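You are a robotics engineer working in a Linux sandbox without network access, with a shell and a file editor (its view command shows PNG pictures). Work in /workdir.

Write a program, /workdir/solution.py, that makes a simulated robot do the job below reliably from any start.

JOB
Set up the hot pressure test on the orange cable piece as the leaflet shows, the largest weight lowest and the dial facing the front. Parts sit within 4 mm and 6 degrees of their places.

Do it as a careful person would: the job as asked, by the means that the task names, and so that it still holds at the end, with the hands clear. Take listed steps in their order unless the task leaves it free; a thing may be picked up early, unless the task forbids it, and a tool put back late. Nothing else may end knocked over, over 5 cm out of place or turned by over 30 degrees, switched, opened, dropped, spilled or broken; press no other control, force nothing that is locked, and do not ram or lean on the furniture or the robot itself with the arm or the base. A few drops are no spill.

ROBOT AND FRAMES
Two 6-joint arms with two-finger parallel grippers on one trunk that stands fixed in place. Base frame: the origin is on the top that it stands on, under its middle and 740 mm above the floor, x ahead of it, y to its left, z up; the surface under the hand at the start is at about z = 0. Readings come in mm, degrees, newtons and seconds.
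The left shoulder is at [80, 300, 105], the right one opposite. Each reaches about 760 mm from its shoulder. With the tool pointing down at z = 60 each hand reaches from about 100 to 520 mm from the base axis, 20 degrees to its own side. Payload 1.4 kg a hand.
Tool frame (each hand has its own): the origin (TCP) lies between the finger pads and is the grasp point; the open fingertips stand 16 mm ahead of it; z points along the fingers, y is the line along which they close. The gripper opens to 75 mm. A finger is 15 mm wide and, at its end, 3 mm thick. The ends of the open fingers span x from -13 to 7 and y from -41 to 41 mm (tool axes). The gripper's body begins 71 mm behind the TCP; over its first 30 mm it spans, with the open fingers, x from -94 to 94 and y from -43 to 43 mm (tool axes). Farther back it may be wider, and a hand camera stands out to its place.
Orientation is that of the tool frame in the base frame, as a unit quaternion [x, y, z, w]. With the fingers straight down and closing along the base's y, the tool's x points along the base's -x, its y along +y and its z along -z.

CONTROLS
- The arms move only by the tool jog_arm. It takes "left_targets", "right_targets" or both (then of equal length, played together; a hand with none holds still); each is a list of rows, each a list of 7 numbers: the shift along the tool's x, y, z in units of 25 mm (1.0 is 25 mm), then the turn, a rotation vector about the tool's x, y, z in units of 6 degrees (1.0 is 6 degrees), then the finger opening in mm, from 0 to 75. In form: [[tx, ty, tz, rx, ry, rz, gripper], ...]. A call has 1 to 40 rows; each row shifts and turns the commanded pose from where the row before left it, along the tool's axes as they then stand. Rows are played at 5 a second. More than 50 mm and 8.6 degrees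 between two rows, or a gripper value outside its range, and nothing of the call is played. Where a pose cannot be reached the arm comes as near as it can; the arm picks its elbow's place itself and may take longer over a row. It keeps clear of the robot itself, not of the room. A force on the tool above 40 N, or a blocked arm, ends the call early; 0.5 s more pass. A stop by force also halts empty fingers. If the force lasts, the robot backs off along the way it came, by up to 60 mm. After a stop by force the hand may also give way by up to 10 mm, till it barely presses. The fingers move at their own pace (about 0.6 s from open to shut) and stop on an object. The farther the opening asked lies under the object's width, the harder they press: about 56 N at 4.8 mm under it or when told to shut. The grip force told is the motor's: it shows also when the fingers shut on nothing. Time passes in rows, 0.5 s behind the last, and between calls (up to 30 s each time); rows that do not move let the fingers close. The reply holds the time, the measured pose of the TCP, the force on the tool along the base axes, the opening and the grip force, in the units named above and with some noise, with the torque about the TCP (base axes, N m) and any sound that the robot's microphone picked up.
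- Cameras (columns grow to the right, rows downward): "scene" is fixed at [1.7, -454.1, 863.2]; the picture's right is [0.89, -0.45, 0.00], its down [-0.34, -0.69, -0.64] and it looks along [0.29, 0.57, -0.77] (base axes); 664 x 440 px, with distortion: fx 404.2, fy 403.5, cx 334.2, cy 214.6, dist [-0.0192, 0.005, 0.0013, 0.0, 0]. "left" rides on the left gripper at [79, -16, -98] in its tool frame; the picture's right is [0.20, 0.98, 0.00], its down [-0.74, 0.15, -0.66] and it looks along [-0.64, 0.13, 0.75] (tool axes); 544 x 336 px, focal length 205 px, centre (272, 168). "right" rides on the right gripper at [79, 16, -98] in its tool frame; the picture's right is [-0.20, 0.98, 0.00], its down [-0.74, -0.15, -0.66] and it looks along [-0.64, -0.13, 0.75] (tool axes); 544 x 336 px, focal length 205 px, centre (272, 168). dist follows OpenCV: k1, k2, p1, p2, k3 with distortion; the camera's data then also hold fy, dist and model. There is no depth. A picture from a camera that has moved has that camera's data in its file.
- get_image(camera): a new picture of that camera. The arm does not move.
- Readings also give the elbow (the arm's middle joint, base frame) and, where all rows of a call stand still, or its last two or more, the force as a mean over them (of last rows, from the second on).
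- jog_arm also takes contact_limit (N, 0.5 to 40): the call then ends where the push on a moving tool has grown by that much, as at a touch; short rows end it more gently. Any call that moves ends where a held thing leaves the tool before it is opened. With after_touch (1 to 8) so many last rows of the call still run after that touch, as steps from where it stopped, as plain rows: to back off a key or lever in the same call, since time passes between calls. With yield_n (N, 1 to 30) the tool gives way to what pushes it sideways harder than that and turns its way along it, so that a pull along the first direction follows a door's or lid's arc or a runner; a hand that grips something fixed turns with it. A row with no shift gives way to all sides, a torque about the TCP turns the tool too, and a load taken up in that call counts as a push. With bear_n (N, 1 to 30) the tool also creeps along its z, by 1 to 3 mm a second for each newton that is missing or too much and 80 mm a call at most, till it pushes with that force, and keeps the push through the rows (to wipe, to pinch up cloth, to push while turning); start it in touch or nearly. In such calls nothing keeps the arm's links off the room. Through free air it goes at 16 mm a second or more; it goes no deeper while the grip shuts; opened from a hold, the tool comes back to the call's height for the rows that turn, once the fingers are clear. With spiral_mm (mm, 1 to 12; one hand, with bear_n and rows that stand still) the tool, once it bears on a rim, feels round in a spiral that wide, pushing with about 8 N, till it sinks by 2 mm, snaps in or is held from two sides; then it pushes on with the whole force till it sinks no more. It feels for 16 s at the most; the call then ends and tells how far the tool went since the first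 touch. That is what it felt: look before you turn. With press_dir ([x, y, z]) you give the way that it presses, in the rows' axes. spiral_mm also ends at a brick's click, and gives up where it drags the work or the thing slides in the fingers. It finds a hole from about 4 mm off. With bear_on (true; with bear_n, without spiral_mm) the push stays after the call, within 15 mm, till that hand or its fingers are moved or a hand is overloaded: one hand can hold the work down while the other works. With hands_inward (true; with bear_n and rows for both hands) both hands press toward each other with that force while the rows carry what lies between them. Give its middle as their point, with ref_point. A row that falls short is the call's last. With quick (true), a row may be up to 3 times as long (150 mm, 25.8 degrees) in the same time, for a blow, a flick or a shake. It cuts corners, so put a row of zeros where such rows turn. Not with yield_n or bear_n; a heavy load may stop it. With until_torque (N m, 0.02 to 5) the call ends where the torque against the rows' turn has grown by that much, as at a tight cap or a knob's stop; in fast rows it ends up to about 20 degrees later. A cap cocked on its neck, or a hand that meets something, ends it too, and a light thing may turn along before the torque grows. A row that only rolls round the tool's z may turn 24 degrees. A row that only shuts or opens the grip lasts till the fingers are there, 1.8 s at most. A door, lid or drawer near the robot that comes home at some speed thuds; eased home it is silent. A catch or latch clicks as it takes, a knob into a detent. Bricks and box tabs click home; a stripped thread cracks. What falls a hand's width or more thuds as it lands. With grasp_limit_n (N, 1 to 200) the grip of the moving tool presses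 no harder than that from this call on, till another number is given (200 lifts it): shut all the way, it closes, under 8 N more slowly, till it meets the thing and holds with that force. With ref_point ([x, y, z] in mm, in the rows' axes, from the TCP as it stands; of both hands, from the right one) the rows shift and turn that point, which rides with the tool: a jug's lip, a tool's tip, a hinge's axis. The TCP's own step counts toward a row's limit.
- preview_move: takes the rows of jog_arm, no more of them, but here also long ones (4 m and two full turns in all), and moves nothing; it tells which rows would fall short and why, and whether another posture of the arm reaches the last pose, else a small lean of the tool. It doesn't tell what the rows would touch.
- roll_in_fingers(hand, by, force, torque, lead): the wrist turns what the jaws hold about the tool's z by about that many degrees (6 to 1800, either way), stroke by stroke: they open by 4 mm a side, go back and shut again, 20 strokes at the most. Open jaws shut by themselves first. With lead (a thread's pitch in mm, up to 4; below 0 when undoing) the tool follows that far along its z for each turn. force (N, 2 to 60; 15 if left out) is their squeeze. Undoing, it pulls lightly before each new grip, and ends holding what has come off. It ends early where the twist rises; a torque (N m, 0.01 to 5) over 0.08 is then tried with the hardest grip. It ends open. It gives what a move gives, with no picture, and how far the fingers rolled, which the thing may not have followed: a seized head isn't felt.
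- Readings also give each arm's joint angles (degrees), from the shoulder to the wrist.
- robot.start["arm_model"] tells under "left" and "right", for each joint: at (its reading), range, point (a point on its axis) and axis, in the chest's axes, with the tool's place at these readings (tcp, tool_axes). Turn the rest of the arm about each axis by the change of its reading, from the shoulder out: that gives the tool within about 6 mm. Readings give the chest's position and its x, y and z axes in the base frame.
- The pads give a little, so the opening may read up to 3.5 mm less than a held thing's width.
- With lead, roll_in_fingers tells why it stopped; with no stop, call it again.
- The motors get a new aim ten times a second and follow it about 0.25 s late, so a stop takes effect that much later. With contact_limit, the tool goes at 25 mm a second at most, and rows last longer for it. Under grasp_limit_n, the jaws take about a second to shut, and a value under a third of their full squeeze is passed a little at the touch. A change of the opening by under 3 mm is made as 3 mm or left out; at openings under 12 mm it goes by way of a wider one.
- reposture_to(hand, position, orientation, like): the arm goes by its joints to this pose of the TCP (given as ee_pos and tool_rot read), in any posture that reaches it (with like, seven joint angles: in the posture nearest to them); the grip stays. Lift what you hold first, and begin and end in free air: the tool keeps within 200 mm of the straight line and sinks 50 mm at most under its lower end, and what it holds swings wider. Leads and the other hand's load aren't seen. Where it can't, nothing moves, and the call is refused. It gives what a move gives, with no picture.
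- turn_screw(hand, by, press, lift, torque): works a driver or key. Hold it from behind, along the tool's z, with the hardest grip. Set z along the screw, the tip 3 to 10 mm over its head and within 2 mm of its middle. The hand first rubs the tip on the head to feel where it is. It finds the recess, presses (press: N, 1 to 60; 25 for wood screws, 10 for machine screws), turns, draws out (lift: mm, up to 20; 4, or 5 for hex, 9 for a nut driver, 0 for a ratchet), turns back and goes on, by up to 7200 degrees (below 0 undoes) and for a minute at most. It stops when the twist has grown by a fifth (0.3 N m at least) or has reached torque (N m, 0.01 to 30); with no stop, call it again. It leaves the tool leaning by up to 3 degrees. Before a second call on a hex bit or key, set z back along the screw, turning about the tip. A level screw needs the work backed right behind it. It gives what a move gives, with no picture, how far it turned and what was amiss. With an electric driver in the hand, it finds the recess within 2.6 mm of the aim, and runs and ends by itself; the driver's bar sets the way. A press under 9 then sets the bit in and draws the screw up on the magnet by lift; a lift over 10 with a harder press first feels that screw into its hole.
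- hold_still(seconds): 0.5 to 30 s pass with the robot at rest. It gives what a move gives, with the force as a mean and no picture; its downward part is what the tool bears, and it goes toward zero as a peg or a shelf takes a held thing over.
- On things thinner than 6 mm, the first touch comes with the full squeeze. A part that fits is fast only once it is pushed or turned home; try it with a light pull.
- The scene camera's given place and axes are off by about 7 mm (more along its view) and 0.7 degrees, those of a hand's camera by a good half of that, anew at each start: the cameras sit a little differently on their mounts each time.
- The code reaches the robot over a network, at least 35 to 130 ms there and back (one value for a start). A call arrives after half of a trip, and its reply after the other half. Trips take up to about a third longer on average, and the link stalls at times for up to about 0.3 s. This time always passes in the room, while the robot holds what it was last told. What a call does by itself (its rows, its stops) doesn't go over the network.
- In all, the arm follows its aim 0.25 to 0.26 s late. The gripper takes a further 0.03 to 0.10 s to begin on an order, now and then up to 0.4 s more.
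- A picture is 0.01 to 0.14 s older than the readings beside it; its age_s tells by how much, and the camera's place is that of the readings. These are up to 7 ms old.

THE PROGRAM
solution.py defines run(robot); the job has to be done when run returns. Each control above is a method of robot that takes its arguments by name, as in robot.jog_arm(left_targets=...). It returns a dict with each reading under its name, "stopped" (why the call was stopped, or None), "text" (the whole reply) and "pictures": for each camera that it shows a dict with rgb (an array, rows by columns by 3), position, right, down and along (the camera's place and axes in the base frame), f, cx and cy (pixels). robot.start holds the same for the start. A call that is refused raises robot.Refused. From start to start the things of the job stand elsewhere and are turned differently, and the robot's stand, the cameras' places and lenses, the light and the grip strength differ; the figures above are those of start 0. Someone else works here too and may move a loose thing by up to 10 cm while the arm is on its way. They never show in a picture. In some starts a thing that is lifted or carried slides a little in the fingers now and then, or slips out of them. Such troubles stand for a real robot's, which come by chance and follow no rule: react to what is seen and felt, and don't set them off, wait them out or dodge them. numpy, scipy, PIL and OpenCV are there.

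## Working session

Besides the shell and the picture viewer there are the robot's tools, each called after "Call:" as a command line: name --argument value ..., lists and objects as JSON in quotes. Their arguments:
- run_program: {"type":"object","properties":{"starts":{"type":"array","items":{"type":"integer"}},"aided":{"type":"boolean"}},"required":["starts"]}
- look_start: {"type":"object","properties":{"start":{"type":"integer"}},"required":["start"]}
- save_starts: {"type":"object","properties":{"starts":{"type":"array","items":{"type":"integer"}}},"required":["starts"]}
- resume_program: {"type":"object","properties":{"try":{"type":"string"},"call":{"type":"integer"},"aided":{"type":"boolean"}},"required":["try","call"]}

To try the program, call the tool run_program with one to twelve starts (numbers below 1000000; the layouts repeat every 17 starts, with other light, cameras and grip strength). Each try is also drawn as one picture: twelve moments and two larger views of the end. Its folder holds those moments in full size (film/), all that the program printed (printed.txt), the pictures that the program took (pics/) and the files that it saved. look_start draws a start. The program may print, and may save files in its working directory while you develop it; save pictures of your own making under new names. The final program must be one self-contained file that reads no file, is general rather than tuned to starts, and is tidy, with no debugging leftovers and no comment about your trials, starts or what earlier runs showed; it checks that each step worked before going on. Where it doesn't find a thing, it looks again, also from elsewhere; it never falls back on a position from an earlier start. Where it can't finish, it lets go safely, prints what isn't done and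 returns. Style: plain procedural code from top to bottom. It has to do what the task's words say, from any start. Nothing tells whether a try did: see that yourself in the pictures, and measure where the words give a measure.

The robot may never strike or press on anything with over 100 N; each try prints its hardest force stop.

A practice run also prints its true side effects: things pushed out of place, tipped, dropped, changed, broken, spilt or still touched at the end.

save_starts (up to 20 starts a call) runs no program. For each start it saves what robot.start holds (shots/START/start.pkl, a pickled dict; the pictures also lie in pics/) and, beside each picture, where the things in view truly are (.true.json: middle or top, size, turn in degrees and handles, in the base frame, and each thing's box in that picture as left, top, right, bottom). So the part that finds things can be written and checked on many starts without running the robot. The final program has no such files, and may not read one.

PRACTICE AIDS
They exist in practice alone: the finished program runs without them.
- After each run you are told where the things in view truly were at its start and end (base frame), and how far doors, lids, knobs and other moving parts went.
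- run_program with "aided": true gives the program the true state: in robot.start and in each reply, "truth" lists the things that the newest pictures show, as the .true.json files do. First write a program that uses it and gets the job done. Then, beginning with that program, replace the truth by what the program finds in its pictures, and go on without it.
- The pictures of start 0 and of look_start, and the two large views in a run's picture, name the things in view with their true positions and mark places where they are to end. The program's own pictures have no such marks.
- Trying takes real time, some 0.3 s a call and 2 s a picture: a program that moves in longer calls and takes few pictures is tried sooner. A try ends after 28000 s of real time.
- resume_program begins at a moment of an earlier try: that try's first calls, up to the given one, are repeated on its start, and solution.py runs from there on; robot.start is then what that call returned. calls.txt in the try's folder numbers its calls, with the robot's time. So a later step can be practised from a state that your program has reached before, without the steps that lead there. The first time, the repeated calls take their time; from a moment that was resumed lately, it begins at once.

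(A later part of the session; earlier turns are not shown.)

```bash
cd /workdir; cat src/b_see.py
```

```text
# ---------------------------------------------------------------- pictures

def ramp(values, zero, one):
    return np.clip((values - zero) / (one - zero), 0, 1)


def project(hand, points):
    focal, cx, cy = ARMS[hand]['lens']
    return points[..., :2] / np.maximum(points[..., 2:], 1) * focal + [cx, cy]


def rays_through(hand, pixels):
    focal, cx, cy = ARMS[hand]['lens']
    return np.concatenate([(pixels - [cx, cy]) / focal, np.ones(pixels.shape[:-1] + (1,))], -1)


def on_level(hand, pixels, height):
    """Where the rays through these pixels meet a level plane, and how far they go to it."""
    camera = camera_of(hand)
    rays = unit(rays_through(hand, pixels)) @ camera[:3, :3].T
    way = (height - camera[2, 3]) / np.minimum(rays[..., 2], -1e-3)
    return camera[:3, 3] + way[..., None] * rays, np.abs(way)


def develop(hand, rgb):
    """A picture with maps of how well each pixel suits each colour, white-balanced on the green top."""
    soft = cv2.GaussianBlur(rgb.astype(np.float32), (0, 0), 0.6) + 1
    pixels = np.dstack(np.meshgrid(np.arange(0, rgb.shape[1], 4), np.arange(0, rgb.shape[0], 4)))
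    sample = soft[::4, ::4]
    green = (sample[..., 1] > np.maximum(1.04 * sample[..., 2], sample[..., 0])) & (sample[..., 1] > 55)
    green &= (on_level(hand, pixels, 0)[1] < 600) & (sample[..., 2] > 0.6 * sample[..., 1])
    if green.sum() > 200:
        ARMS[hand]['top colour'] = np.median(sample[green], 0)
    balanced = soft * np.float32([115, 145, 120] / ARMS[hand].get('top colour', np.array([115, 145, 120])))
    hue, saturation, value = cv2.split(cv2.cvtColor(balanced, cv2.COLOR_RGB2HSV))
    hue = (hue + 30) % 360 - 30
    vivid = ramp(saturation, 0.22, 0.36) * ramp(saturation * value, 7, 16)

    def band(a, b, c, d):
        return vivid * np.minimum(ramp(hue, a, b), ramp(hue, d, c))

    maps = np.zeros((ROBOT + 1,) + hue.shape, np.float32)
    tint = np.log(balanced / np.float32([115, 145, 120]))
    off = np.hypot(tint[..., 0] - tint[..., 1], tint[..., 2] - tint[..., 1])
    maps[TABLE] = ramp(off, 0.2, 0.09) * ramp(value, 70, 100)
    maps[BLUE] = band(175, 195, 235, 250)
    maps[RED] = band(-25, -15, 7, 12)
    maps[ORANGE] = band(4, 9, 21, 26)
    maps[WOOD] = np.maximum(band(19, 24, 37, 43), band(19, 24, 50, 65) * ramp(value, 130, 100))
    maps[BRASS] = band(30, 36, 66, 85)
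    maps[STEEL] = np.clip(1 - maps[TABLE] - np.maximum(maps[BLUE], band(-25, -15, 66, 85)), 0, 1)
    maps[PALE] = maps[STEEL] * ramp(value, 75, 110)
    maps[DARK] = ramp(value, 90, 55)
    return dict(hand=hand, soft=soft * np.float32(145 / np.median(soft[..., 1].max(1))), maps=maps)


def in_picture(picture, pixels, border=3):
    height, width = picture['soft'].shape[:2]
    return ((pixels > border) & (pixels < [width - 1 - border, height - 1 - border])).all(-1)


def suits(picture, colour, pixels):
    _, height, width = picture['maps'].shape
    at = np.rint(pixels).astype(int)
    return picture['maps'][colour, at[..., 1].clip(0, height - 1), at[..., 0].clip(0, width - 1)]


def scenery(hand, names):
    """What the camera has before it: shape, pose in the camera, and the margin that it hides."""
    back = inverse(camera_of(hand))
    other = 'left' if hand == 'right' else 'right'
    scene = [(hand_shape(ARMS[h]['gap']), back @ pose_of(h), margin) for h, margin in ((hand, 1.5), (other, 10))]
    return scene + [(FRAMEWORK + arm_shape(other), back, 8)] + [
        (SHAPES[name], back @ pose_of(name), -0.3) for name in names]


def cast(scene, rays):
    """How far along each ray the first solid lies, and its colour."""
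    nearest, colours = np.full(len(rays), np.inf), np.full(len(rays), TABLE)
    slopes = rays[:, :2] / rays[:, 2:]
    for shape, pose, grow in scene:
        eye, local = inverse(pose)[:3, 3], rays @ pose[:3, :3]
        for solid in shape:
            ends = carry(pose, solid['corners'])
            span = ends[:, :2] / np.maximum(ends[:, 2:], 1)
            if (ends[:, 2].max() < 0 or (span.min(0) > slopes.max(0) + 0.05).any()
                    or (span.max(0) < slopes.min(0) - 0.05).any()):
                continue
            t = entry(solid, eye, local, grow)
            colours[t < nearest] = solid['colour']
            nearest = np.minimum(nearest, t)
    return nearest, colours


def silhouette(picture, shape, pose):
    """Mask of the pixels that a shape takes up at this pose in the camera, with a small margin."""
    mask = np.zeros(picture['soft'].shape[:2], np.uint8)
    for ends in (carry(pose, solid['corners']) for solid in shape):
        if ends[:, 2].min() > 5:
            cv2.fillConvexPoly(mask, cv2.convexHull(np.rint(project(picture['hand'], ends)).astype(np.int32)), 1)
    return widened(mask, 2)


def widened(mask, pixels):
    return cv2.dilate(np.uint8(mask), np.ones((2 * pixels + 1, 2 * pixels + 1))) > 0


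def covered(picture, names):
    """Mask of the pixels that the robot and these things take up."""
    hand = picture['hand']
    height, width = picture['soft'].shape[:2]
    if 'robot' not in picture:
        pixels = np.dstack(np.meshgrid(np.arange(1.5, width, 4), np.arange(1.5, height, 4)))
        hit = np.isfinite(cast(scenery(hand, []), rays_through(hand, pixels.reshape(-1, 2)))[0])
        picture['robot'] = widened(cv2.resize(np.uint8(hit.reshape(pixels.shape[:2])), (width, height)), 2)
    return np.any([picture['robot']] + [silhouette(picture, shape, pose) for shape, pose, _ in scenery(hand, names)[3:]], 0)


def backdrop(picture, taken):
    """Mask of the stretches without green that are too wide to be a part, such as the leaflet and the wall."""
    hand, (height, width) = picture['hand'], taken.shape
    scale = on_level(hand, np.dstack(np.meshgrid(np.arange(width), np.arange(height))), 0)[1] / ARMS[hand]['lens'][0]
    green = cv2.morphologyEx(np.uint8(picture['maps'][TABLE] > 0.5), cv2.MORPH_OPEN, np.ones((3, 3))) > 0
    core = (distance_transform_edt(~green) * scale > 48) & ~taken
    return distance_transform_edt(~core) * scale < 52


def contour(picture, shape, pose, scene):
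    """The visible outline: points, normals in the picture, the colours due on both sides, the solids,
    and the pixels that each point stands for."""
    hand = picture['hand']
    spacing = max(np.linalg.norm(carry(pose, corners(shape)).mean(0)), 100) / ARMS[hand]['lens'][0] * 2.5
    points, directions, solids = outline(shape, inverse(pose)[:3, 3], spacing)
    seen = carry(pose, points)
    pixels = project(hand, seen)
    along = project(hand, seen + 0.1 * directions @ pose[:3, :3].T) - pixels
    normals = unit(along)[:, ::-1] * [1, -1]
    keep = np.flatnonzero((seen[:, 2] > 25) & in_picture(picture, pixels) & (np.hypot(*along.T) * seen[:, 2] > 4))
    sides = np.zeros((2, 0), int)
    if len(keep):
        rays = np.vstack([rays_through(hand, pixels[keep] + side * normals[keep]) * seen[keep, 2:]
                          for side in (0, -1.5, 1.5)])
        nearest, colours = (a.reshape(3, -1) for a in cast(scene + [(shape, pose, -0.3)], rays))
        clear = (nearest[0] > 1) & ((nearest[1:] > 1) | (colours[1:] != ROBOT)).all(0)
        keep, sides = keep[clear], colours[1:, clear]
    return points[keep], normals[keep], sides, solids[keep], np.hypot(*along[keep].T) * spacing / 0.1


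def find_edges(picture, pixels, normals, sides, reach):
    """Look along each normal for the edge: its offset in pixels and how convincing it is."""
    pitch = max(0.5, reach / 10)
    offsets = np.arange(-round(reach / pitch) - 5, round(reach / pitch) + 6) * pitch
    line = pixels[:, None] + offsets[:, None] * normals[:, None]
    profile = 0
    for aside in (-0.8, 0, 0.8):
        at = np.float32(line + aside * normals[:, None, ::-1] * [1, -1])
        profile = profile + cv2.remap(picture['soft'], at[..., 0], at[..., 1], cv2.INTER_CUBIC,
                                      borderMode=cv2.BORDER_REPLICATE) / 3
    change = profile[:, 2:] - profile[:, :-2]
    grey = change.mean(2, keepdims=True)
    strength = np.sqrt(np.sum((change - 0.65 * grey) ** 2, 2))
    before, here, after = strength[:, 3:-5], strength[:, 4:-4], strength[:, 5:-3]
    lean = suits(picture, sides[0][:, None], line) - suits(picture, sides[1][:, None], line)
    count = here.shape[1]
    split = sum(lean[:, 5 - k:5 - k + count] - lean[:, 5 + k:5 + k + count] for k in (2, 3, 4)) / 3
    plain = (sides[0] == sides[1])[:, None]
    benefit = np.where((sides == STEEL).any(0), 0.55, 0.25)[:, None]
    merit = here / (here + 4) * np.where(plain, 0.5 * (reach < 5), np.clip(benefit + split, 0.05, 1))
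    merit = merit * (here >= before) * (here >= after) * in_picture(picture, line[:, 5:-5], 1)
    best = np.arange(len(pixels)), (merit * np.exp(-(offsets[5:-5] / reach) ** 2)).argmax(1)
    fine = (before - after)[best] / np.minimum((before - 2 * here + after)[best], -1e-6)
    return offsets[5:-5][best[1]] + pitch / 2 * fine.clip(-1, 1), merit[best]


def pixel_slopes(hand, seen, normals, origin):
    """How far points move along their normals for each entry of a step about origin."""
    push = np.c_[normals, -np.sum(normals * seen[:, :2], 1) / seen[:, 2]] * ARMS[hand]['lens'][0] / seen[:, 2:]
    return np.c_[push, np.radians(np.cross(seen - origin, push))]


def fit(picture, shape, start, prior, scene, widest=20):
    """Fit a shape's pose in the camera to the picture's edges, from start with covariance prior."""
    hand, pose, reach = picture['hand'], start, None
    firmness = np.linalg.inv(prior + 1e-6 * np.eye(6))
    for attempt in range(12):
        if attempt % 3 == 0:
            points, normals, sides, solids, lengths = contour(picture, shape, pose, scene)
        if len(points) < 12:
            return dict(count=0, score=0, evidence=0, pose=pose)
        seen = carry(pose, points)
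        slopes = pixel_slopes(hand, seen, normals, pose[:3, 3])
        if reach is None:
            reach = np.clip(3 * np.sqrt(np.sum(slopes @ prior * slopes, 1).max()), 3, widest)
        offsets, merit = find_edges(picture, project(hand, seen), normals, sides, max(reach, 2))
        noise, step, gone = max(reach / 4, 0.4), np.zeros(6), step_between(start, pose)
        for _ in range(3):
            weights = merit ** 2 / (noise ** 2 + (offsets - slopes @ step) ** 2) / 2
            information, pull = slopes.T * weights @ slopes, slopes.T * weights @ offsets
            step = np.linalg.solve(information + firmness, pull - firmness @ gone)
        pose = moved(pose, step)
        if reach < 1.3:
            break
        reach *= 0.85 if np.abs(slopes @ step).max() > reach / 2 else 0.6
    telling = (sides[0] != sides[1]) & (sides != MIRROR).all(0)
    match = ramp(merit * ramp(np.abs(offsets - slopes @ step), 1.5, 0.6), 0.15, 0.45)[telling]
    shares = np.bincount(solids[telling])[solids[telling]] ** -0.5
    return dict(pose=pose, information=information, pull=pull + information @ gone, count=len(match),
                score=match @ shares / (shares.sum() + 0.1), evidence=(match - 0.45) @ lengths[telling] / 2.2,
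                misfit=gone @ firmness @ gone)


def calibrate_seat(picture):
    """Learn where the camera sits from the outlines of the open fingers."""
    hand = picture['hand']
    strokes = [([6.4, 2.6, 17], [6.5, 7.4, -10.7], 6), ([6.5, 7.4, -10.7], [6.6, 22.5, -47.5], 14),
               ([-46, 0, -46], [-7.5, 0, 14], 14), ([6, -0.1, 16], [6.4, 2.6, 17], 1)]
    points, directions = [], []
    for side in (-1, 1):
        for a, b, count in strokes:
            a, b = ((np.array(p) + [0, ARMS[hand]['gap'] / 2, 0]) * [1, side, 1] for p in (a, b))
            points.append(a + np.outer((np.arange(count) + 1) / (count + 1), b - a))
            directions.append(np.tile(side * unit(b - a), (count, 1)))
    points, directions = np.vstack(points), np.vstack(directions)
    start, by_state = linearised(lambda state: inverse(camera_seat(hand, state)))
    prior, pose, grey = by_state @ COVARIANCE @ by_state.T, start, picture['soft'].mean(2)
    firmness = np.linalg.inv(prior)
    for reach in (16, 12, 8, 5, 3, 2, 2):
        seen = carry(pose, points)
        pixels = project(hand, seen)
        normals = unit(project(hand, seen + 0.1 * directions @ pose[:3, :3].T) - pixels)[:, ::-1] * [-1, 1]
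        slopes = pixel_slopes(hand, seen, normals, pose[:3, 3])
        reach = min(reach, 2 + 3 * np.sqrt(np.sum(slopes @ prior * slopes, 1).max()))
        along = np.arange(-reach - 1, reach + 1.1, 0.5)
        at = np.float32(pixels[:, None] + along[:, None] * normals[:, None])
        profile = cv2.remap(grey, at[..., 0], at[..., 1], cv2.INTER_CUBIC)
        rise = profile[:, 2:] - profile[:, :-2]
        before, here, after = rise[:, :-2], rise[:, 1:-1], rise[:, 2:]
        merit = np.maximum(here, 0) * (here >= before) * (here >= after) / (profile[:, :-4] + 20)
        best = np.arange(len(points)), merit.argmax(1)
        fine = (before - after)[best] / np.minimum((before - 2 * here + after)[best], -1e-6)
        offsets, step, gone = along[2:-2][best[1]] + fine.clip(-1, 1) / 4, np.zeros(6), step_between(start, pose)
        for _ in range(4):
            weights = ramp(merit[best], 0.05, 0.3) / ((reach / 5) ** 2 + (offsets - slopes @ step) ** 2) / 2
            information, pull = slopes.T * weights @ slopes, slopes.T * weights @ offsets
            step = np.linalg.solve(information + firmness, pull - firmness @ gone)
        pose = moved(pose, step)
    if np.mean(np.abs(offsets - slopes @ step) < 0.6) > 0.6:
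        absorb(by_state, information, pull + information @ gone, np.diag([.15, .15, .4, .1, .1, .1]) ** 2)


# ---------------------------------------------------------------- finding things

# How each thing may lie on the top, the colour to look for, and a point of it that has this colour.
UPRIGHT = np.eye(4)
LIES = {
    'base': [UPRIGHT], 'holder': [UPRIGHT], 'rest': [UPRIGHT],
    'bridge': [UPRIGHT, shift(z=12) @ turn('x', 90)],
    'cable': [shift(z=31), shift(z=11)],
    'yoke': [UPRIGHT, turn('x', 23), shift(z=11.4) @ turn('x', 90)],
    'gauge': [shift(z=10) @ turn('x', -90), shift(z=10) @ turn('x', 90)],
}
LIES.update({name: [UPRIGHT] for name in WEIGHTS})
LIES.update({name: [shift(z=6) @ turn('x', 90)] for name in RODS})
MARKS = {BLUE: ['base'], WOOD: ['holder', 'rest'], RED: ['bridge'], ORANGE: ['cable'],
         BRASS: ['yoke', *WEIGHTS], STEEL: ['gauge', *RODS]}
HOLES = dict(zip(RODS, (-60, -10)))
LABEL = np.array([[x, y, 12] for x in (-72, -62, -52, -42, -32) for y in (-43, -31)], float)
GRID = np.dstack(np.meshgrid(np.arange(-500, 1000, 10), np.arange(-1100, 1100, 10), [0], indexing='ij'))
FOOT_DISTANCE = np.hypot(GRID[..., 0] - 60, np.abs(GRID[..., 1]) - 300)
HOME = (FOOT_DISTANCE < 170) | ((np.abs(GRID[..., 0] - 170) < 320) & (np.abs(GRID[..., 1]) < 380))
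WITHIN_REACH = ramp(FOOT_DISTANCE, 680, 560) * ramp(FOOT_DISTANCE, 50, 80)
ROOM = dict(looks=np.zeros(HOME.shape), green=np.zeros(HOME.shape), leads=np.zeros(HOME.shape),
            unseen=np.ones(HOME.shape), front=0, dropped=False, leniency=0)
< truncated lines 276-446 >
...slopes.T + trust_floor(name, start)
    vague = np.trace(prior[:3, :3]) > (far / 25) ** 2
    good = 0.76 if strict else 0.65 if vague else 0.46 if name in ('gauge', *RODS) else 0.56
    result = fit(picture, SHAPES[name], start, prior, scene)
    own = slopes[:, SLOT[name]]
    wide = prior + own * stray_spread(name) ** 2 @ own.T
    better = max(good + 0.08, result['score'] + (0.03 if name in RODS else 0.12))
    bar = max(1.1 * result['evidence'], 3) + (4 if name in RODS or result['score'] < good else 9)
    change = None
    for option, handicap in [] if strict else strays(picture, name, result):
        second = fit(picture, SHAPES[name], start @ option, wide, scene)
        if second['score'] > better and second['misfit'] < 20 and second['evidence'] - handicap > bar:
            first = result['evidence'] if change is None else first  # dev
            result, change, bar = second, option, second['evidence'] - handicap
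    if change is not None:
        trace('      strayed', name, change[:3, 3], result['evidence'], first, result['score'])  # dev
        displace(name, change)
        start, slopes = expected_view(hand, name)
    picture['fits'][name] = result
    if result['count'] < (45 if vague else 15):
        return None
    if result['score'] < good or result['misfit'] > 40:
        return False if result['count'] > 25 and result['score'] < good - 0.15 else None
    absorb(slopes, result['information'], result['pull'], trust_floor(name, start))
    return True


def track_all(picture):
    """Track the things that fit clearly, and then the others. If all are off, it is the arm that is off."""
    hand, seen = picture['hand'], picture['seen']
    landmarks = [name for name in present() if name not in RODS and THINGS[name]['on'] not in ARMS]
    for doubt in (1, 0):
        for name in landmarks:
            seen[name] = track(picture, name, True)
        scores = [result['score'] for result in picture['fits'].values() if result['count'] > 25]
        if not doubt or any(seen.values()) or len(scores) < 2 or np.mean(scores) > 0.45:
            break
        trace('      arm doubted', hand, np.round(scores, 2))  # dev
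        index = np.arange(len(MEAN))[SLOT[hand]][WANDER]
        COVARIANCE[index, index] += np.square([4, 4, 4, 2, 2, 2])
    for name in [name for name in NAMES if name in THINGS] * 2:
        seen[name] = seen.get(name) or track(picture, name)


def guesses(picture, name, colour, pixels, taken):
    """The likeliest poses on the top of a thing that shows as this patch of colour."""
    hand, random = picture['hand'], np.random.default_rng(0)
    back = inverse(camera_of(hand))
    points, colours = FILLING[name]
    marked = points if colour == STEEL else points[colours == colour]
    found = []
    for lie, *terms in lies_of(name):
        poses = turn('z', random.uniform(0, 360, 1500)) @ lie
        anchors = carry(poses, random.choice(marked, 1500)[:, None])[:, 0]
        poses = frame(on_level(hand, random.choice(pixels, 1500), anchors[:, 2])[0] - anchors) @ poses
        for spread in (1, 0.4, 0):
            at = project(hand, carry(back @ poses, points))
            known = in_picture(picture, at, 0)
            index = np.rint(np.where(known[..., None], at, 0)).astype(int)
            known &= ~taken[index[..., 1], index[..., 0]]
            agree = np.maximum(suits(picture, np.where(colours == MIRROR, STEEL, colours), at), suits(picture, colour, at))
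            scores = np.where(known, agree, 0.6).mean(1)
            poses = poses[np.argsort(-scores)[:40]]
            if spread:
                poses = moved(np.repeat(poses, 12, 0), random.normal(size=(480, 6)) * [5, 5, 0, 0, 0, 8] * spread)
        middles = carry(poses, points).mean(1)
        apart = np.abs(step_between(poses[0], poses)[:, 5]) + np.linalg.norm(middles - middles[0], axis=1) > 25
        if scores.max() > 0.55:
            found += [(pose, *terms) for pose in [poses[0], *poses[apart][:int(name not in WEIGHTS)]]]
    return found


def try_poses(picture, name, poses):
    """Fits of a thing from these first poses, with their merit. What is partly hidden counts for less."""
    hand = picture['hand']
    scene, axes = scenery(hand, present()), np.kron(np.eye(2), camera_of(hand)[:3, :3].T)
    results = []
    for pose, spread, handicap in poses:
        start, slopes = linearised(lambda state: inverse(camera_of(hand, state)) @ pose)
        prior = slopes @ COVARIANCE @ slopes.T + axes @ np.diag(np.square(spread)) @ axes.T
        load = [(SHAPES[n], start @ inverse(pose_of(name)) @ pose_of(n), 1) for n in borne_by(name)]
        result = fit(picture, SHAPES[name], start, prior, scene + load, 9)
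        seen = carry(result['pose'], FILLING[name][0])
        shown = np.mean(in_picture(picture, project(hand, seen)) & (cast(scene, seen)[0] > 1))
        shortfall = max(0, (0.6 if name in ('bridge', *FIXTURES) else 0.88) - shown)
        merit = result['score'] - 3 / (result['count'] + 5) - 2 * shortfall - handicap
        results.append(dict(result, name=name, first=pose, spread=spread, merit=merit))
    return results


def convincing(picture, result):
    """Whether a fit may be taken for the thing. The holder is told from the yoke's rest by its rods."""
    name = result['name']
    needed = 0.78 if name in ('rest', *RODS) else 0.73 if name in WEIGHTS else 0.62
    if result['merit'] < needed - ROOM['leniency'] or result['misfit'] > 20:
        return False
    if name == 'holder' and name not in THINGS:
        return bool(rods_in(picture, result['pose'], RODS))
    if name in MARKS[STEEL] + MARKS[BRASS]:
        alike = picture['maps'][[PALE] if name in MARKS[STEEL] else [BRASS, WOOD]].max(0) * ~covered(picture, present())
        mask = silhouette(picture, SHAPES[name], result['pose'])
        ring = widened(mask, 4) & ~mask
        if alike[ring].sum() >= 0.3 * ring.sum():
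            return False
    if ROOM['dropped'] and name not in FIXTURES:
        cells = cells_of(carry(camera_of(picture['hand']) @ result['pose'], FILLING[name][0]))
        return np.median(ROOM['space'][cells]) > -10
    return True


def adopt(picture, result):
    """Enter a newly found thing, at the place of its fit."""
    name, first, hand = result['name'], result['first'], picture['hand']
    if name in THINGS and name in ('base', 'holder') and (pose_of(name)[:3, 0] @ first[:3, 0]) < 0:
        first, result['pose'] = first @ turn('z', 180), result['pose'] @ turn('z', 180)
    if name == 'holder' and 'rest' in THINGS and np.linalg.norm((pose_of('rest') - first)[:3, 3]) < 70:
        THINGS['rest']['lost'] = True
    put(name, None, first, result['spread'])
    ROOM['leads'][np.linalg.norm(GRID - first[:3, 3], axis=2) < 150] = 0
    start, slopes = expected_view(hand, name)
    absorb(slopes, result['information'], result['information'] @ step_between(start, result['pose']),
           trust_floor(name, start))
    picture['fits'][name] = result
    picture['seen'][name] = True


def search(picture):
    """Look for the things that are not accounted for among the unexplained patches of colour."""
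    hand, green = picture['hand'], picture['maps'][TABLE] > 0.5
    for colour, marked in MARKS.items():
        names = [name for name in marked if name in missing() and (name not in RODS or ROOM['dropped'])]
        if not names:
            continue
        bare = {'rest'} if colour == WOOD and 'holder' not in THINGS else set()
        if ROOM['dropped'] and colour in (STEEL, RED, ORANGE):
            bare = {'holder', 'rest'}
        known, taken = covered(picture, present()), covered(picture, set(present()) - bare)
        ground = green | (known & ~taken)
        if colour == STEEL:
            taken |= backdrop(picture, known) & ~known
        patches = cv2.morphologyEx(np.uint8((picture['maps'][colour] > 0.5) & ~taken), cv2.MORPH_OPEN, np.ones((3, 3)))
        _, labels, stats, centres = cv2.connectedComponentsWithStats(patches)
        for k in np.argsort(-stats[1:, 4])[:14] + 1:
            patch = (labels == k) & ~taken
            spot, way = on_level(hand, centres[k], 10)
            area = patch.sum() * (way / ARMS[hand]['lens'][0]) ** 2
            ring = widened(patch, 6) & ~patch & ~taken
            if (way > 560 or patch.sum() < 25 or not 120 < area < (60000 if colour in (BLUE, WOOD) else 12000)
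                    or np.hypot(spot[0] - 60, abs(spot[1]) - 300) > 720 or ground[ring].sum() < 0.15 * ring.sum()):
                continue
            pixels = np.argwhere(patch)[:, ::-1].astype(float)
            results = [result for name in names if name in missing()
                       for result in try_poses(picture, name, guesses(picture, name, colour, pixels, taken))]
            results.sort(key=lambda result: -result['merit'] - (result['name'] == 'holder'))
            picture['tried'] += results[:1]  # dev
            best = next((result for result in results if convincing(picture, result)), None)
            if best:
                adopt(picture, best)
                taken |= covered(picture, [best['name']])
            elif any(result['score'] > 0.6 for result in results):
                ROOM['leads'][np.linalg.norm(GRID - spot, axis=2) < 70] = 1


def rods_in(picture, holder, names):
    """The seats of these rods in the holder at this pose in the camera, if they show in its holes."""
    scene = scenery(picture['hand'], set(present()) - {'holder', 'rest'}) + [(SHAPES['holder'], holder, -0.3)]
    options = []
    for way in (1, -1):
        seats = {name: shift(way * HOLES[name], 0, 6) for name in names}
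        results = [fit(picture, ROD, holder @ seat, np.diag([5.] * 3 + [2.] * 3), scene, 6) for seat in seats.values()]
        options.append((min(result['score'] * (result['count'] > 25) for result in results), seats))
    (worse, _), (better, seats) = sorted(options, key=lambda option: option[0])
    return seats if better > 0.5 and better > worse + 0.15 else {}


def search_holder(picture):
    """Look for missing rods in the holder's holes, unless they would stand in line with a known one."""
    names = [name for name in RODS if name in missing()]
    if names and picture['seen'].get('holder'):
        holder, taken = expected_view(picture['hand'], 'holder')[0], covered(picture, set(RODS) - set(names))
        for name, seat in rods_in(picture, holder, names).items():
            mask = silhouette(picture, ROD, holder @ seat)
            if len(names) == 2 or taken[mask].sum() < 0.4 * mask.sum():
                put(name, 'holder', seat, [1, 1, 0.5, 1.2, 1.2, 1])
                picture['seen'][name] = track(picture, name)


def read_label(picture):
    """Add up the evidence on which side of the base its yellow label is."""
    hand = picture['hand']
    scene = scenery(hand, present())
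    for way in (1, -1):
        seen = carry(inverse(camera_of(hand)) @ pose_of('base'), LABEL * [way, way, 1])
        pixels = project(hand, seen)
        clear = in_picture(picture, pixels) & (cast(scene, seen)[0] > 1)
        ROOM['front'] += way * np.sum(clear * (suits(picture, BRASS, pixels) - suits(picture, BLUE, pixels)))


def read_dial(picture):
    """The dial has ten numerals and the back is plain: turn the gauge round if it was taken the wrong way."""
    hand = picture['hand']
    pose = inverse(camera_of(hand)) @ pose_of('gauge') @ shift(z=21)
    eye, angles = inverse(pose)[:3, 3], np.radians(np.arange(0, 360, 6))
    rings = np.arange(14, 19)[:, None, None] * np.c_[np.cos(angles), 0 * angles, np.sin(angles)]
    seen = carry(pose, rings.reshape(-1, 3) + [0, 10 * np.sign(eye[1]), 0])
    pixels = project(hand, seen)
    clear = in_picture(picture, pixels) & (cast(scenery(hand, set(present()) - {'gauge'}), seen)[0] > 1)
    clear = clear.reshape(5, -1).all(0)
    shade = np.log(cv2.remap(picture['soft'][..., 1], *np.float32(pixels).T.reshape(2, 5, -1), cv2.INTER_LINEAR) + 1)
    ripple = np.clip(shade - (np.roll(shade, 3, 1) + np.roll(shade, -3, 1)) / 2, -0.2, 0.2)
    numerals = np.abs(ripple * clear @ np.exp(10j * angles)).max() / max(clear.sum(), 1)
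    across = 34 * ARMS[hand]['lens'][0] * abs(eye[1]) / (eye @ eye)
    if clear.mean() > 0.6 and ((numerals > 0.04 and across > 8) if eye[1] > 0 else (numerals < 0.02 and across > 15)):
        trace('      gauge flipped', numerals, across)  # dev
        displace('gauge', turn('z', 180))
        track(picture, 'gauge')


def map_room(picture):
    """Where the top has not shown green, a wall or the leaflet may stand: note how far each spot is from that."""
    hand = picture['hand']
    seen = carry(inverse(camera_of(hand)), GRID)
    pixels = project(hand, seen)
    far = np.linalg.norm(seen, axis=2)
    valid = (seen[..., 2] > 30) & (far < 8 * camera_of(hand)[2, 3]) & (far < 900) & in_picture(picture, pixels)
    index = np.rint(pixels[valid]).astype(int)
    ROOM['unseen'] *= 1 - 0.35 * valid * ramp(far, 600, 450)
    valid[valid] = ~covered(picture, list(THINGS))[index[:, 1], index[:, 0]]
    ROOM['unseen'] *= 1 - 0.7 * valid * ramp(far, 600, 450)
    ROOM['looks'] += valid
    ROOM['green'] += valid & (suits(picture, TABLE, pixels) > 0.9)
    free = (ROOM['green'] > 0.25 * ROOM['looks']) | (HOME & (ROOM['looks'] == 0)) | (FOOT_DISTANCE < 120)
    for name in THINGS:
        if THINGS[name]['on'] is None:
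            local = carry(inverse(pose_of(name)), GRID + [0, 0, 8])
            free |= np.min([distance(solid, local) for solid in SHAPES[name]], 0) < 25
    blocked = cv2.morphologyEx(np.uint8(~free), cv2.MORPH_CLOSE, np.ones((3, 3)))
    blocked = cv2.morphologyEx(blocked, cv2.MORPH_OPEN, np.ones((9, 9)))
    ROOM['space'] = 10 * (distance_transform_edt(1 - blocked) - distance_transform_edt(blocked))


def interpret(hand, rgb):
    """Learn all that a picture of this hand tells. Gives, for each thing in view, whether it was where expected."""
    picture = dict(develop(hand, rgb), seen={}, fits={}, tried=[])
    arm = ARMS[hand]
    if arm['gap'] > 70 and arm.get('calibrations', 0) < 5:
        arm['calibrations'] = arm.get('calibrations', 0) + 1
        calibrate_seat(picture)
    COVARIANCE[SLOT[hand], SLOT[hand]] += np.diag(np.r_[0.01 * ARM_SPREAD[:18], 0.3 * ARM_SPREAD[WANDER], [0] * 6] ** 2)
    for name in set(RODS) & set(borne_by(hand)):
        check_slide(picture, name)
    track_all(picture)
    seen = picture['seen']
    for name in seen:
        if seen[name] or (seen[name] is False and THINGS[name]['on'] not in ('base', *ARMS)):
            THINGS[name]['lost'] = not any(seen[other] for other in (name, *borne_by(name)))
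    search(picture)
    search_holder(picture)
    for name in (name for name in seen if seen[name] is not None):
        THINGS[name]['sightings'] += seen[name]
        THINGS[name]['misses'] = 0 if seen[name] else THINGS[name]['misses'] + 1
    if seen.get('base'):
        read_label(picture)
    if seen.get('gauge'):
        read_dial(picture)
    map_room(picture)
    return picture
```

```bash
cd /workdir; sed -n 274,450p src/b_see.py; (nohup ./reg.sh new src > /tmp/reg_new.txt 2>&1 &) ; cat reg.sh
```

```text
ROOM = dict(looks=np.zeros(HOME.shape), green=np.zeros(HOME.shape), leads=np.zeros(HOME.shape),
            unseen=np.ones(HOME.shape), front=0, dropped=False, leniency=0)


def cells_of(points):
    cells = np.clip(np.rint((points - GRID[0, 0])[..., :2] / 10), 0, np.array(HOME.shape) - 1).astype(int)
    return cells[..., 0], cells[..., 1]


def lying_spread(name):
    if name == 'yoke':
        return [40, 40, 4, 10, 10, 30]
    if name == 'cable':
        return [40, 40, 3, 1.5, 1.5, 30]
    if name in FIXTURES:
        return [40, 40, 0.3, 0.2, 0.2, 30]
    return [40, 40, 0.6, 0.8, 0.8, 30]


def lies_of(name):
    """Each way that a thing may lie, with its spread and its handicap.

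    What was dropped may also lie on other things or stand on its rim."""
    lies = [(lie, lying_spread(name), 0.04 * (k > 0)) for k, lie in enumerate(LIES[name])]
    if not ROOM['dropped'] or name in FIXTURES:
        return lies[:1 if name in ('bridge', 'cable') else None]
    odd = [shift(z=up) @ LIES[name][-1 if name in ('yoke', 'cable') else 0] for up in ((20, 48) if name in RODS else (12,))]
    if name == 'gauge':
        odd.append(shift(z=19.6) @ turn('y', 71))
    if name in WEIGHTS:
        odd.append(shift(z=SHAPES[name][0]['radius']) @ turn('x', 90))
    return lies + [(lie, [40, 40, 6, 9, 9, 30], 0.08) for lie in odd]


def filling(shape):
    """Points spread through each sizeable solid of a shape, with their colours."""
    random = np.random.default_rng(0)
    points, colours = [], []
    for solid in shape:
        ends = solid['corners']
        inside = random.uniform(ends.min(0), ends.max(0), (200, 3))
        inside = inside[distance(solid, inside) < -0.8][:int(np.ptp(ends, axis=0).max() / 4) + 5]
        points += list(inside)
        colours += [solid['colour']] * len(inside)
    return np.array(points), np.array(colours)


FILLING = {name: filling(shape) for name, shape in SHAPES.items()}


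def trust_floor(name, pose):
    """The least error of one picture's fit: larger along the view and for rough things."""
    sight, far = unit(pose[:3, 3]), np.linalg.norm(pose[:3, 3])
    floor = np.diag([(0.1 + far / 1500) ** 2] * 3 + [(0.2 + far / 1000) ** 2] * 3)
    floor[:3, :3] += np.outer(sight, sight) * (far * far / 2500 / np.ptp(corners(SHAPES[name]), axis=0).max() * 3) ** 2
    return floor * (4 if name in ('holder', 'rest', 'cable') else 1)


def expected_view(hand, name):
    return linearised(lambda state: inverse(camera_of(hand, state)) @ pose_of(name, state))


def missing():
    return [name for name in NAMES if name not in THINGS or THINGS[name]['lost']]


def present():
    gone = missing()
    return [name for name in NAMES if name not in gone and THINGS[name]['on'] not in gone]


def borne_by(bearer):
    return [name for name in THINGS if THINGS[name]['on'] == bearer]


def stray_spread(name):
    """How far a thing may have slid or been nudged on its bearer, unseen."""
    on = THINGS[name]['on']
    if on in ARMS:
        return np.array([5, 0.5, 5, 2, 10, 2])
    return np.array([1, 1, 3, 2, 2, 2]) if on else np.minimum(lying_spread(name), [7, 7, 2, 6, 6, 8])


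def displace(name, change):
    """Take a thing to lie otherwise than was thought, by this change in its own axes."""
    THINGS[name]['pose'] = moved(THINGS[name]['pose'], MEAN[SLOT[name]]) @ change
    MEAN[SLOT[name]] = 0
    loosen(name, stray_spread(name))


def forget(name):
    """Have a thing searched for afresh. Only its spot is kept, out of sight under the top."""
    put(name, None, shift(z=-1000) @ pose_of(name), np.zeros(6))
    THINGS[name]['lost'] = True


def rod_strays(picture, name):
    """A rod's flanks fit wherever it lies along them, so slides, and most of all unlikely ones, have a handicap."""
    hand, on = picture['hand'], THINGS[name]['on']
    options = [(shift(z=z), 0 if z == 0 else 12 if z > 0 and on else 3) for z in (0, -36, -18, 18, 36)]
    if on in FIXTURES:
        return [(shift(z=z), 2 * z) for z in (0, 6, 12)]
    if on is None:
        options += [(change @ shift(z=153) @ turn('x', 180), 8) for change, _ in options]
        view = inverse(camera_of(hand)) @ pose_of(name)
        ends = carry(view @ np.array([change for change, _ in options]), [[0, 0, -4], [0, 0, 157]])
        shown = in_picture(picture, project(hand, ends)).all(1)
        shown &= (cast(scenery(hand, []), ends.reshape(-1, 3))[0] > 1).reshape(-1, 2).all(1)
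        options = [option for k, option in enumerate(options) if k == 0 or shown[k]]
    return options


def strays(picture, name, result):
    """Other ways in which a thing may lie, as changes in its own axes, each with a handicap."""
    on, pose, changes = THINGS[name]['on'], pose_of(name), []
    if result['count'] <= 25:
        return []
    if name in RODS:
        return rod_strays(picture, name) if result['score'] < 0.75 or on not in FIXTURES else []
    if result['score'] > 0.75:
        pass
    elif name == 'gauge' and on == 'base':
        changes += [*turn('z', np.arange(-75, 91, 15))]
    elif on:
        changes += [*frame(np.outer([0, -9, 9, 18] if on in ARMS else [0, -6, -12], -pose[2, :3]))]
    elif name == 'gauge':
        changes += [*shift(z=21) @ turn('y', np.arange(0, 360, 24)) @ shift(z=-21)]
    else:
        changes += [*shift(np.array([0] if name in WEIGHTS else [0, -36, -18, 18, 36]))]
    if name == 'yoke' and on is None and pose[2, 2] < 0.5:
        changes += [shift(z=37) @ turn('x', 180)]
    if on == picture['hand'] and result['score'] < 0.6:
        in_hand, angles = inverse(pose_of(on)) @ pose, np.array([-24, -16, -8, 8, 16, 24])
        changes += [*inverse(in_hand) @ turn('y', 2 * angles) @ in_hand, *turn('z', angles)]
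    return [(change, 0) for change in changes]


def check_slide(picture, name):
    """A slide hardly shows on a held rod's flanks, so find its spigot between the fingers."""
    hand, shade = picture['hand'], np.log(picture['soft'].mean(2) + 8)
    slides, pose = np.arange(-12, 52), inverse(camera_of(hand)) @ pose_of(name)
    x, y, _ = inverse(pose)[:3, 3]
    poses = pose @ turn('z', np.degrees(np.arctan2(y, x))) @ shift(0, np.linspace(-1.5, 1.5, 5)[:, None], 1 - slides)

    def contrast(start, end, across):
        sides = [np.float32(project(hand, carry(poses, np.linspace(start, end, 6) + side * np.array(across))))
                 for side in (-1, 1)]
        one, two = (cv2.remap(shade, *at.reshape(-1, 6, 2).transpose(2, 0, 1), cv2.INTER_LINEAR) for at in sides)
        return np.tanh(np.abs((one - two).mean(1)).reshape(5, -1) / 0.4 + 0.07)

    tip = contrast([0, -2, 153], [0, 2, 153], [0, 0, 1])
    flanks = [contrast([0, y, 140], [0, y, 150], [0, 0.8, 0]) for y in (-4, 4)]
    collar = np.maximum(*[contrast([4, -4, z], [4, 4, z], [0, 0, 0.8]) for z in (135.7, 137.2)])
    shoulder = np.maximum(*[contrast([0, y - 0.5, 137], [0, y + 0.5, 137], [0, 0, 1.2]) for y in (-5, 5)])
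    scores = np.prod([tip, *flanks, collar, shoulder], 0).max(0) ** 0.2
    picture['slide'] = slides[scores.argmax()], scores.max(), scores[np.abs(slides) < 4].max()  # dev
    if pose_of(name)[2, 2] > 0.7 and scores.max() > max(0.68, 1.25 * scores[np.abs(slides) < 4].max()):
        trace('      slid', *map(float, picture['slide']))  # dev
        displace(name, shift(z=-slides[scores.argmax()]))


def track(picture, name, strict=False):
    """Fit a known thing where it is expected and learn from it. True, False, or None if it can't be told.

    Unless strict, a fair fit will do, and the thing may also have strayed a little."""
    hand = picture['hand']
    start, slopes = expected_view(hand, name)
    far = np.linalg.norm(start[:3, 3])
    # Seen from low down, the base's edge can't be told from its shadow.
    if far > 620 or (name == 'base' and camera_of(hand)[2, 3] < 0.4 * far):
        return None
    scene = scenery(hand, [other for other in present() if other != name])
    prior = slopes @ COVARIANCE @ slopes.T + trust_floor(name, start)
    vague = np.trace(prior[:3, :3]) > (far / 25) ** 2
    good = 0.76 if strict else 0.65 if vague else 0.46 if name in ('gauge', *RODS) else 0.56
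    result = fit(picture, SHAPES[name], start, prior, scene)
    own = slopes[:, SLOT[name]]
#!/bin/bash
# reg.sh tag srcdir
export OMP_NUM_THREADS=1 SRC=$2; cd /workdir; rm -f /tmp/reg_$1_*
python reg.py $1 0 2 '020_*' '019_start3[469]' '019_start4[34]' & python reg.py $1 1 2 '020_*' '019_start3[469]' '019_start4[34]'; wait; python regs.py $1 1
```

```bash
cd /workdir; cat src/c_move.py
```

```text
# ---------------------------------------------------------------- keeping clear

OTHER = {'left': 'right', 'right': 'left'}
SKIN = {name: np.vstack([outline(shape, np.array(eye), 12)[0] for eye in ([900, 0, 900], [0, 900, 900])])
        for name, shape in SHAPES.items()}
TUCKED = np.array([0, -22, 90, 84, 0, 0.])
MIDDLE = np.array([200, 0, 0])
# The rest has two pegs, at either end.
BULK = dict(SHAPES, rest=SHAPES['rest'] + [post(x, 12, 34, 9, WOOD) for x in (-90, -20, 20, 90)])
# The room round its feet and its pole that the robot will not enter.
KEEP_OFF = [[post(-20, 0, 900, 36, ROBOT), post(-20, 0, 105, 52, ROBOT)]] + [
    [cylinder([60, y, 0], [60, y, 135], 62, ROBOT), cylinder([60, y, 0], [60, y, 180], 50, ROBOT),
     box((24, 96), (y - 108, y + 108), (0, 58), ROBOT)] for y in (-300, 300)]


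def hand_balls(hand, gap):
    """Balls (x, y, z, radius) that make up a hand, in its tool frame."""
    balls = []
    for z in (16.5, 11, 5, *range(-3, -68, -9)):
        far, near, thick = (np.interp(-z, -FINGER[:, 0], FINGER[:, k]) for k in (1, 2, 3))
        balls += [[x, side * (gap / 2 + y), z, 0] for x in np.linspace(far, near, int((near - far) / 12) + 2)
                  for side in (-1, 1) for y in (0, np.interp(x, [far, near], [min(thick, 14), thick]))]
    wide = max(gap / 2 + 12, 36)
    balls += [[x, y, -82, 19] for x in np.linspace(-80, -6, 6) for y in np.linspace(-wide, wide, 6)]
    balls += [[-44, 0, z, 37] for z in (-115, -140, -165)]
    lens = camera_seat(hand)[:3] @ [0, 0, -12, 1]
    return np.array(balls + [[*p, 10] for p in np.linspace([-12, 0, -112], lens, 9)] + [[*lens, 22]])


def spine(hand, q):
    """Points along an arm from its elbow to its fingers, for each set of joint angles. The last five are the hand's."""
    frames = [arm_foot(hand) @ f for f in links(q)]
    at = [f[..., None, :3, 3] for f in frames[1:]]
    share = np.arange(4)[:, None] / 4
    between = [a + share * (b - a) for a, b in zip(at, at[1:])]
    return np.concatenate([wrist_motor(frames)[..., None, :], *between, at[-1]], -2)


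def clearance(hand, q, gap, ignore=(), floor=0):
    """How far an arm and its load stay from all else, for each set of joint angles. Fingertips may go lower."""
    balls = hand_balls(hand, gap)
    tips = np.flatnonzero(balls[:, 2] > 10)
    for name in set(borne_by(hand)) - set(ignore):
        points = carry(inverse(pose_of(hand)) @ pose_of(name), SKIN[name])
        balls = np.vstack([balls, np.c_[points, np.zeros(len(points))]])
    points = np.concatenate([carry(true_tool(hand, q), balls[:, :3]), spine(hand, q)[:, :-5]], 1)
    points[:, tips, 2] += 6
    # The leaflet leans back, so there is more room higher up.
    inward = unit((MIDDLE - points) * [1, 1, 0]) * np.minimum(points[..., 2:] / 2.2, 45)
    space = np.maximum(ROOM['space'][cells_of(points)], ROOM['space'][cells_of(points + inward)])
    gaps = np.minimum(points[..., 2] - floor, space + 10)
    obstacles = [(BULK[name], pose_of(name)) for name in THINGS
                 if name not in ignore and THINGS[name]['on'] != hand]
    obstacles += [(shape, np.eye(4)) for shape in KEEP_OFF]
    if OTHER[hand] not in ignore:
        obstacles += [(arm_shape(OTHER[hand]), np.eye(4)), (hand_shape(75), pose_of(OTHER[hand]))]
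    low, high = points.min(1), points.max(1)
    for shape, pose in obstacles:
        ends = carry(pose, corners(shape))
        start, end = ends.min(0) - 65, ends.max(0) + 65
        rows = np.flatnonzero(((high > start) & (low < end)).all(1))
        row, column = np.nonzero(((points[rows] > start) & (points[rows] < end)).all(2))
        near = rows[row], column
        local = carry(inverse(pose), points[near])
        gaps[near] = np.min([gaps[near]] + [distance(solid, local) for solid in shape], 0)
    return (gaps - np.r_[balls[:, 3], np.full(9, 42)]).min(1)


def arm_gap(hand, q):
    """How far an arm stays from the other one, for each set of joint angles."""
    other = spine(OTHER[hand], ARMS[OTHER[hand]]['q'])
    return np.linalg.norm(spine(hand, q)[:, :, None] - other, axis=3).min((1, 2)) - 100


def joint_line(hand, start, end, pace):
    """Joint angles from start (left out) to end, so that the hand goes by pace mm at most."""
    travel = np.linalg.norm(np.diff(spine(hand, np.linspace(start, end, 5)), axis=0), axis=2).sum(0).max()
    count = int(max(travel, 3 * np.abs(end - start)[3:].sum()) / pace) + 1
    return np.linspace(start, end, count + 1)[1:]


def raised(hand, q):
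    """This posture, and some with the hand higher up and nearer to the arm's foot."""
    inward = -turn('z', q[0])[:3, 0]
    steps = np.array([up * np.array([0, 0, 1]) + back * inward for up in (45, 100, 170) for back in (0, 70, 150)])
    options = np.clip(joint_angles(frame(steps) @ links(q)[-1]), LOWEST + 3, HIGHEST - 3)
    return [q, *options[np.isfinite(options).all(1)]]


def route(hand, goal, floor=0):
    """Joint angles at the corners of the clearest short way to the goal, or None."""
    start, gap = ARMS[hand]['q'], ARMS[hand]['gap']
    here, there = clearance(hand, np.array([start, goal]), gap, floor=floor)
    least = min(here - 1, there - 1, 8)
    if there < -3 or arm_gap(hand, goal[None])[0] < 20:
        return None

    def cost(a, b):
        room = clearance(hand, joint_line(hand, a, b, 14), gap, floor=floor)
        return np.sum(1 + (40 / np.maximum(room, 2)) ** 3 + 2000 * (room < 0)) if room.min() > least else np.inf

    firsts = [(q, cost(start, q) if k else 0) for k, q in enumerate(raised(hand, start))]
    lasts = [(q, cost(q, goal) if k else 0) for k, q in enumerate(raised(hand, goal))]
    options = [(there + back, len(joint_line(hand, a, b, 14)), a, b) for a, there in firsts for b, back in lasts]
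    best, way = np.inf, None
    for ends, length, a, b in sorted(options, key=lambda option: option[0] + option[1]):
        if ends + 1.5 * length < best:
            total = ends + cost(a, b)
            if total < best:
                best, way = total, [a, b, goal]
    return way


# ---------------------------------------------------------------- moving

# For friction each joint trails its command: by LEAD times the way it has gone, and by PLAY at most.
LEAD = np.array([.6, 1.5, .9, .6, .7, .8])
PLAY = np.array([.2, .5, .45, .42, .4, .2])
ROW_UNITS = np.array([25, 25, 25, 6, 6, 6])


def jog(robot, hand, commands):
    """Send commanded poses as rows. False if the robot stopped on the way or a row fell short."""
    arm = ARMS[hand]
    for first in range(0, len(commands), 40):
        chain = np.array([arm['command'], *commands[first:first + 40]])
        steps = step_between(np.eye(4), inverse(chain[:-1]) @ chain[1:]) / ROW_UNITS
        reply = robot.jog_arm(**{hand + '_targets': np.c_[steps, np.full(len(steps), arm['opening'])].tolist()})
        take_readings(reply)
        arm['command'] = chain[-1]
        if reply['stopped'] or 'out of reach' in reply['text']:
            print(f'The {hand} arm stopped:', reply['stopped'] or 'out of reach')
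            arm.update(command=arm['reading'], doubt=1)
            return False
        if 'leant on' in reply['text']:
            print(f'The {hand} arm has brushed against something.')
            return False
    return True


def follow(robot, hand, path, free=True):
    """Go through these joint angles, leading each joint by its play. In free air, learn from where it ends."""
    arm = ARMS[hand]
    lead, aims = np.zeros(6), []
    for before, q in zip([arm['q'], *path], path):
        lead = np.clip(lead + LEAD * (q - before), -PLAY, PLAY)
        aims.append(q + lead)
    commands = [arm['command']]
    for pose in arm_foot(hand) @ links(np.array(aims))[-1]:
        commands += list(straight(commands[-1], pose, 45, 8))
    if not jog(robot, hand, commands[1:] + commands[-1:]):
        return False
    if free:
        off = np.linalg.norm(step_between(arm_foot(hand) @ links(path[-1])[-1], arm['reading'])[:3])
        if off > 6 and np.linalg.norm(arm['force']) > 10:
            print(f'The {hand} arm has met something.')
            return False
        if arm['force'][2] > 5:
            return True
        doubt = arm.get('doubt', 0.3)
        error = np.clip(arm['q'] - path[-1], -2, 2)
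        arm.update(command=arm_foot(hand) @ links(aims[-1] + doubt * error)[-1], doubt=max(0.3, 0.6 * doubt))
    return True


def grip(robot, hand, opening):
    opening = float(np.clip(opening, 0, 75))
    if opening == 0 or opening != ARMS[hand]['opening']:
        ARMS[hand]['opening'] = opening
        jog(robot, hand, [ARMS[hand]['command']] * 4)


def slide(robot, hand, tool, pace=8, free=True):
    """Move the tool on a straight line, as far as the joints allow."""
    path = angles_for(hand, straight(pose_of(hand), tool, pace, pace / 3))
    able = np.append(joint_room(path) > -2.5, False).argmin()
    return able > 0 and follow(robot, hand, np.clip(path[:able], LOWEST, HIGHEST), free) and able == len(path)


def settle(robot, hand, tool, tolerance, point=(0, 0, 0)):
    """Correct until this point of the tool is within tolerance of its aim. Gives the miss; height counts for less."""
    def miss():
        return np.linalg.norm((carry(tool, [point]) - carry(pose_of(hand), [point])) * [1, 1, 0.5])

    for attempt in range(9):
        if miss() < tolerance + 0.25 * max(attempt - 3, 0) or (attempt and ARMS[hand]['force'][2] > 5):
            break
        if not slide(robot, hand, tool):
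            return np.inf
    return miss()


def travel(robot, hand, goal, floor=0):
    """Take an arm to these joint angles by a clear way."""
    way = route(hand, goal, floor)
    if way is None:
        return False
    path = np.vstack([joint_line(hand, a, b, 22) for a, b in zip([ARMS[hand]['q'], *way], way)])
    return follow(robot, hand, path)


def make_room(robot, hand, postures, floor=0):
    """Fold the other arm away if it stands near these postures of this one."""
    other = OTHER[hand]
    needed = spine(hand, postures).reshape(-1, 3)
    options = np.vstack([ARMS[other]['q'], TUCKED + np.outer(np.arange(-100, 101, 20), [1, 0, 0, 0, 0, 0])])
    apart = np.linalg.norm(spine(other, options)[:, :, None] - needed, axis=3).min((1, 2))
    if apart[0] > 240:
        return
    merit = np.minimum(apart, 380) - 0.3 * np.abs(options[:, 0])
    merit -= 6 * np.maximum(60 - clearance(other, options, ARMS[other]['gap'], [hand], floor), 0)
    for k in np.argsort(-merit)[:4]:
        if k == 0 or travel(robot, other, options[k], floor):
            return


def go(robot, hand, goal, floor=0):
    if not joint_room(goal) > -1:
        return False
    make_room(robot, hand, np.linspace(ARMS[hand]['q'], goal, 6), floor)
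    return travel(robot, hand, goal, floor)


def rise(robot, hand):
    """Lift a hand straight up from its first pose, leaning it no more than its wrist needs."""
    start, swing = ARMS[hand]['reading'], ARMS[hand]['q'][0]
    leans = turn('z', swing) @ turn('y', -np.arange(45)) @ turn('z', -swing)
    path = []
    for up in np.arange(8, 232 - start[2, 3], 8):
        options = joint_angles(inverse(arm_foot(hand)) @ frame(start[:3, 3] + [0, 0, up], (leans @ start)[:, :3, :3]))
        path.append(options[np.argmax(joint_room(options) > 1.5)])
    follow(robot, hand, path)


# ---------------------------------------------------------------- looking

def look(robot, hand):
    """Take a picture with this hand and learn from it."""
    picture = robot.get_image(camera=hand)['pictures'][hand]
    note_tool(hand, camera_reading(picture) @ inverse(ARMS[hand]['seat']))
    return interpret(hand, picture['rgb'])


def viewpoints(hand, random, count=1200):
    """Joint angles of random postures that hold the camera over the top."""
    swing, out, up, lean, aside, roll = random.uniform([-125, 120, 140, -5, -45, -100], [125, 470, 340, 65, 45, 100],
                                                       (count, 6)).T
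    tools = turn('z', swing) @ shift(out, 0, up) @ turn('y', -lean) @ turn('x', aside) @ DOWN @ turn('z', roll)
    q = joint_angles(tools)
    return q[joint_room(q) > 3]


def view_gains(hand, q, interest):
    """How much of the interesting ground the camera would show, beside its own fingers."""
    cells = interest[::4, ::4] > 0.01
    seen = carry(inverse(true_tool(hand, q) @ camera_seat(hand)), GRID[::4, ::4][cells])
    across, along = np.moveaxis(seen[..., :2] / np.maximum(seen[..., 2:], 1), -1, 0)
    shown = (np.abs(across) < 1.15) & (along > -0.7) & (along < -0.05) & (seen[..., 2] > 50)
    return (shown * ramp(np.linalg.norm(seen, axis=2), 560, 400)) @ interest[::4, ::4][cells]


def explore(robot, wanted, interest, views):
    """Look from one new place after another, over the ground of most interest, until the wanted things are known."""
    random = np.random.default_rng(int(ROOM['looks'].sum()))
    for _ in range(views):
        if set(wanted) <= set(present()):
            break
        floor = 0 if set(NAMES) <= set(THINGS) else 80 if set(RODS) <= set(THINGS) else 165
        ground = interest * ROOM['unseen'] * (1 + 30 * ROOM['leads']) * ramp(ROOM['space'], -250, 0)
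        options = []
        for hand in SIDE:
            q = viewpoints(hand, random)
            gains = view_gains(hand, q, ground / ground.max()) / (1 + np.abs(q - ARMS[hand]['q']).sum(1) / 500)
            gains *= clearance(hand, q, ARMS[hand]['gap'], [OTHER[hand]], floor) > 45
            options += [(gains[k], hand, q[k]) for k in np.argsort(-gains)[:3] if gains[k] > 0]
        for _, hand, q in sorted(options, key=lambda option: -option[0]):
            if go(robot, hand, q, floor):
                look(robot, hand)
                break
    return set(wanted) <= set(present())


def watch(robot, hand, spot, liking):
    """Bring this hand's camera to a clear view of a spot. liking rates the directions of sight."""
    other = OTHER[hand]
    q = viewpoints(hand, np.random.default_rng(int(ROOM['looks'].sum())), 12000)
    cameras = true_tool(hand, q) @ camera_seat(hand)
    seen = carry(inverse(cameras), spot + np.array([[0, 0, 0], [0, 0, 30], [0, 0, -15]]))
    across, along = (seen[:, 0, :2] / np.maximum(seen[:, 0, 2:], 1)).T
    gains = (np.abs(across) < 0.8) * (along > -0.55) * (along < -0.15) * liking(unit(spot - cameras[:, :3, 3]))
    gains /= np.maximum(np.linalg.norm(seen[:, 0], axis=1), 220) ** 2
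    best = np.argsort(-gains)[:min(np.count_nonzero(gains), 150)]
    for k in best[clearance(hand, q[best], ARMS[hand]['gap']) > 50] if len(best) else ():
        back = inverse(cameras[k])
        robot_parts = [(hand_shape(ARMS[other]['gap']), back @ pose_of(other), 5), (FRAMEWORK + arm_shape(other), back, 8)]
        if (cast(robot_parts, seen[k])[0] > 1).all() and travel(robot, hand, q[k]):
            trace('watch', seen[k, 0], unit(spot - cameras[k, :3, 3]))  # dev
            return True
    return False


def second_view(robot, hand, spot):
    """Have the other hand see this spot from above and from the side of this hand's view."""
    first = unit((spot - camera_of(hand)[:3, 3]) * [1, 1, 0])
    return watch(robot, OTHER[hand], spot,
                 lambda sight: ramp(-sight[:, 2], 0.15, 0.4) * (1.1 - (sight @ first) ** 2) * (1 - sight[:, 2] ** 4))


def check_dial(robot, hand):
    """The gauge turns freely in its bush, and its front tells little of that: look at it twice from above."""
    loosen('gauge', [0, 0, 0, 0, 0, 10])
    gauge, sightings = pose_of('gauge') @ shift(z=21), 0
    for eye in (hand, OTHER[hand]) * 2:
        last = unit(gauge[:3, 3] - camera_of(eye)[:3, 3])
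        if sightings < 2 and watch(robot, eye, gauge[:3, 3], lambda sight: (
                ramp(-sight[:, 2], 0.2, 0.8) * ramp(sight @ gauge[:3, 1], -0.7, 0.3) * ramp(sight @ last, 1, 0.85))):
            sightings += bool(look(robot, eye)['seen']['gauge'])
    THINGS['gauge']['lost'] |= not sightings
```

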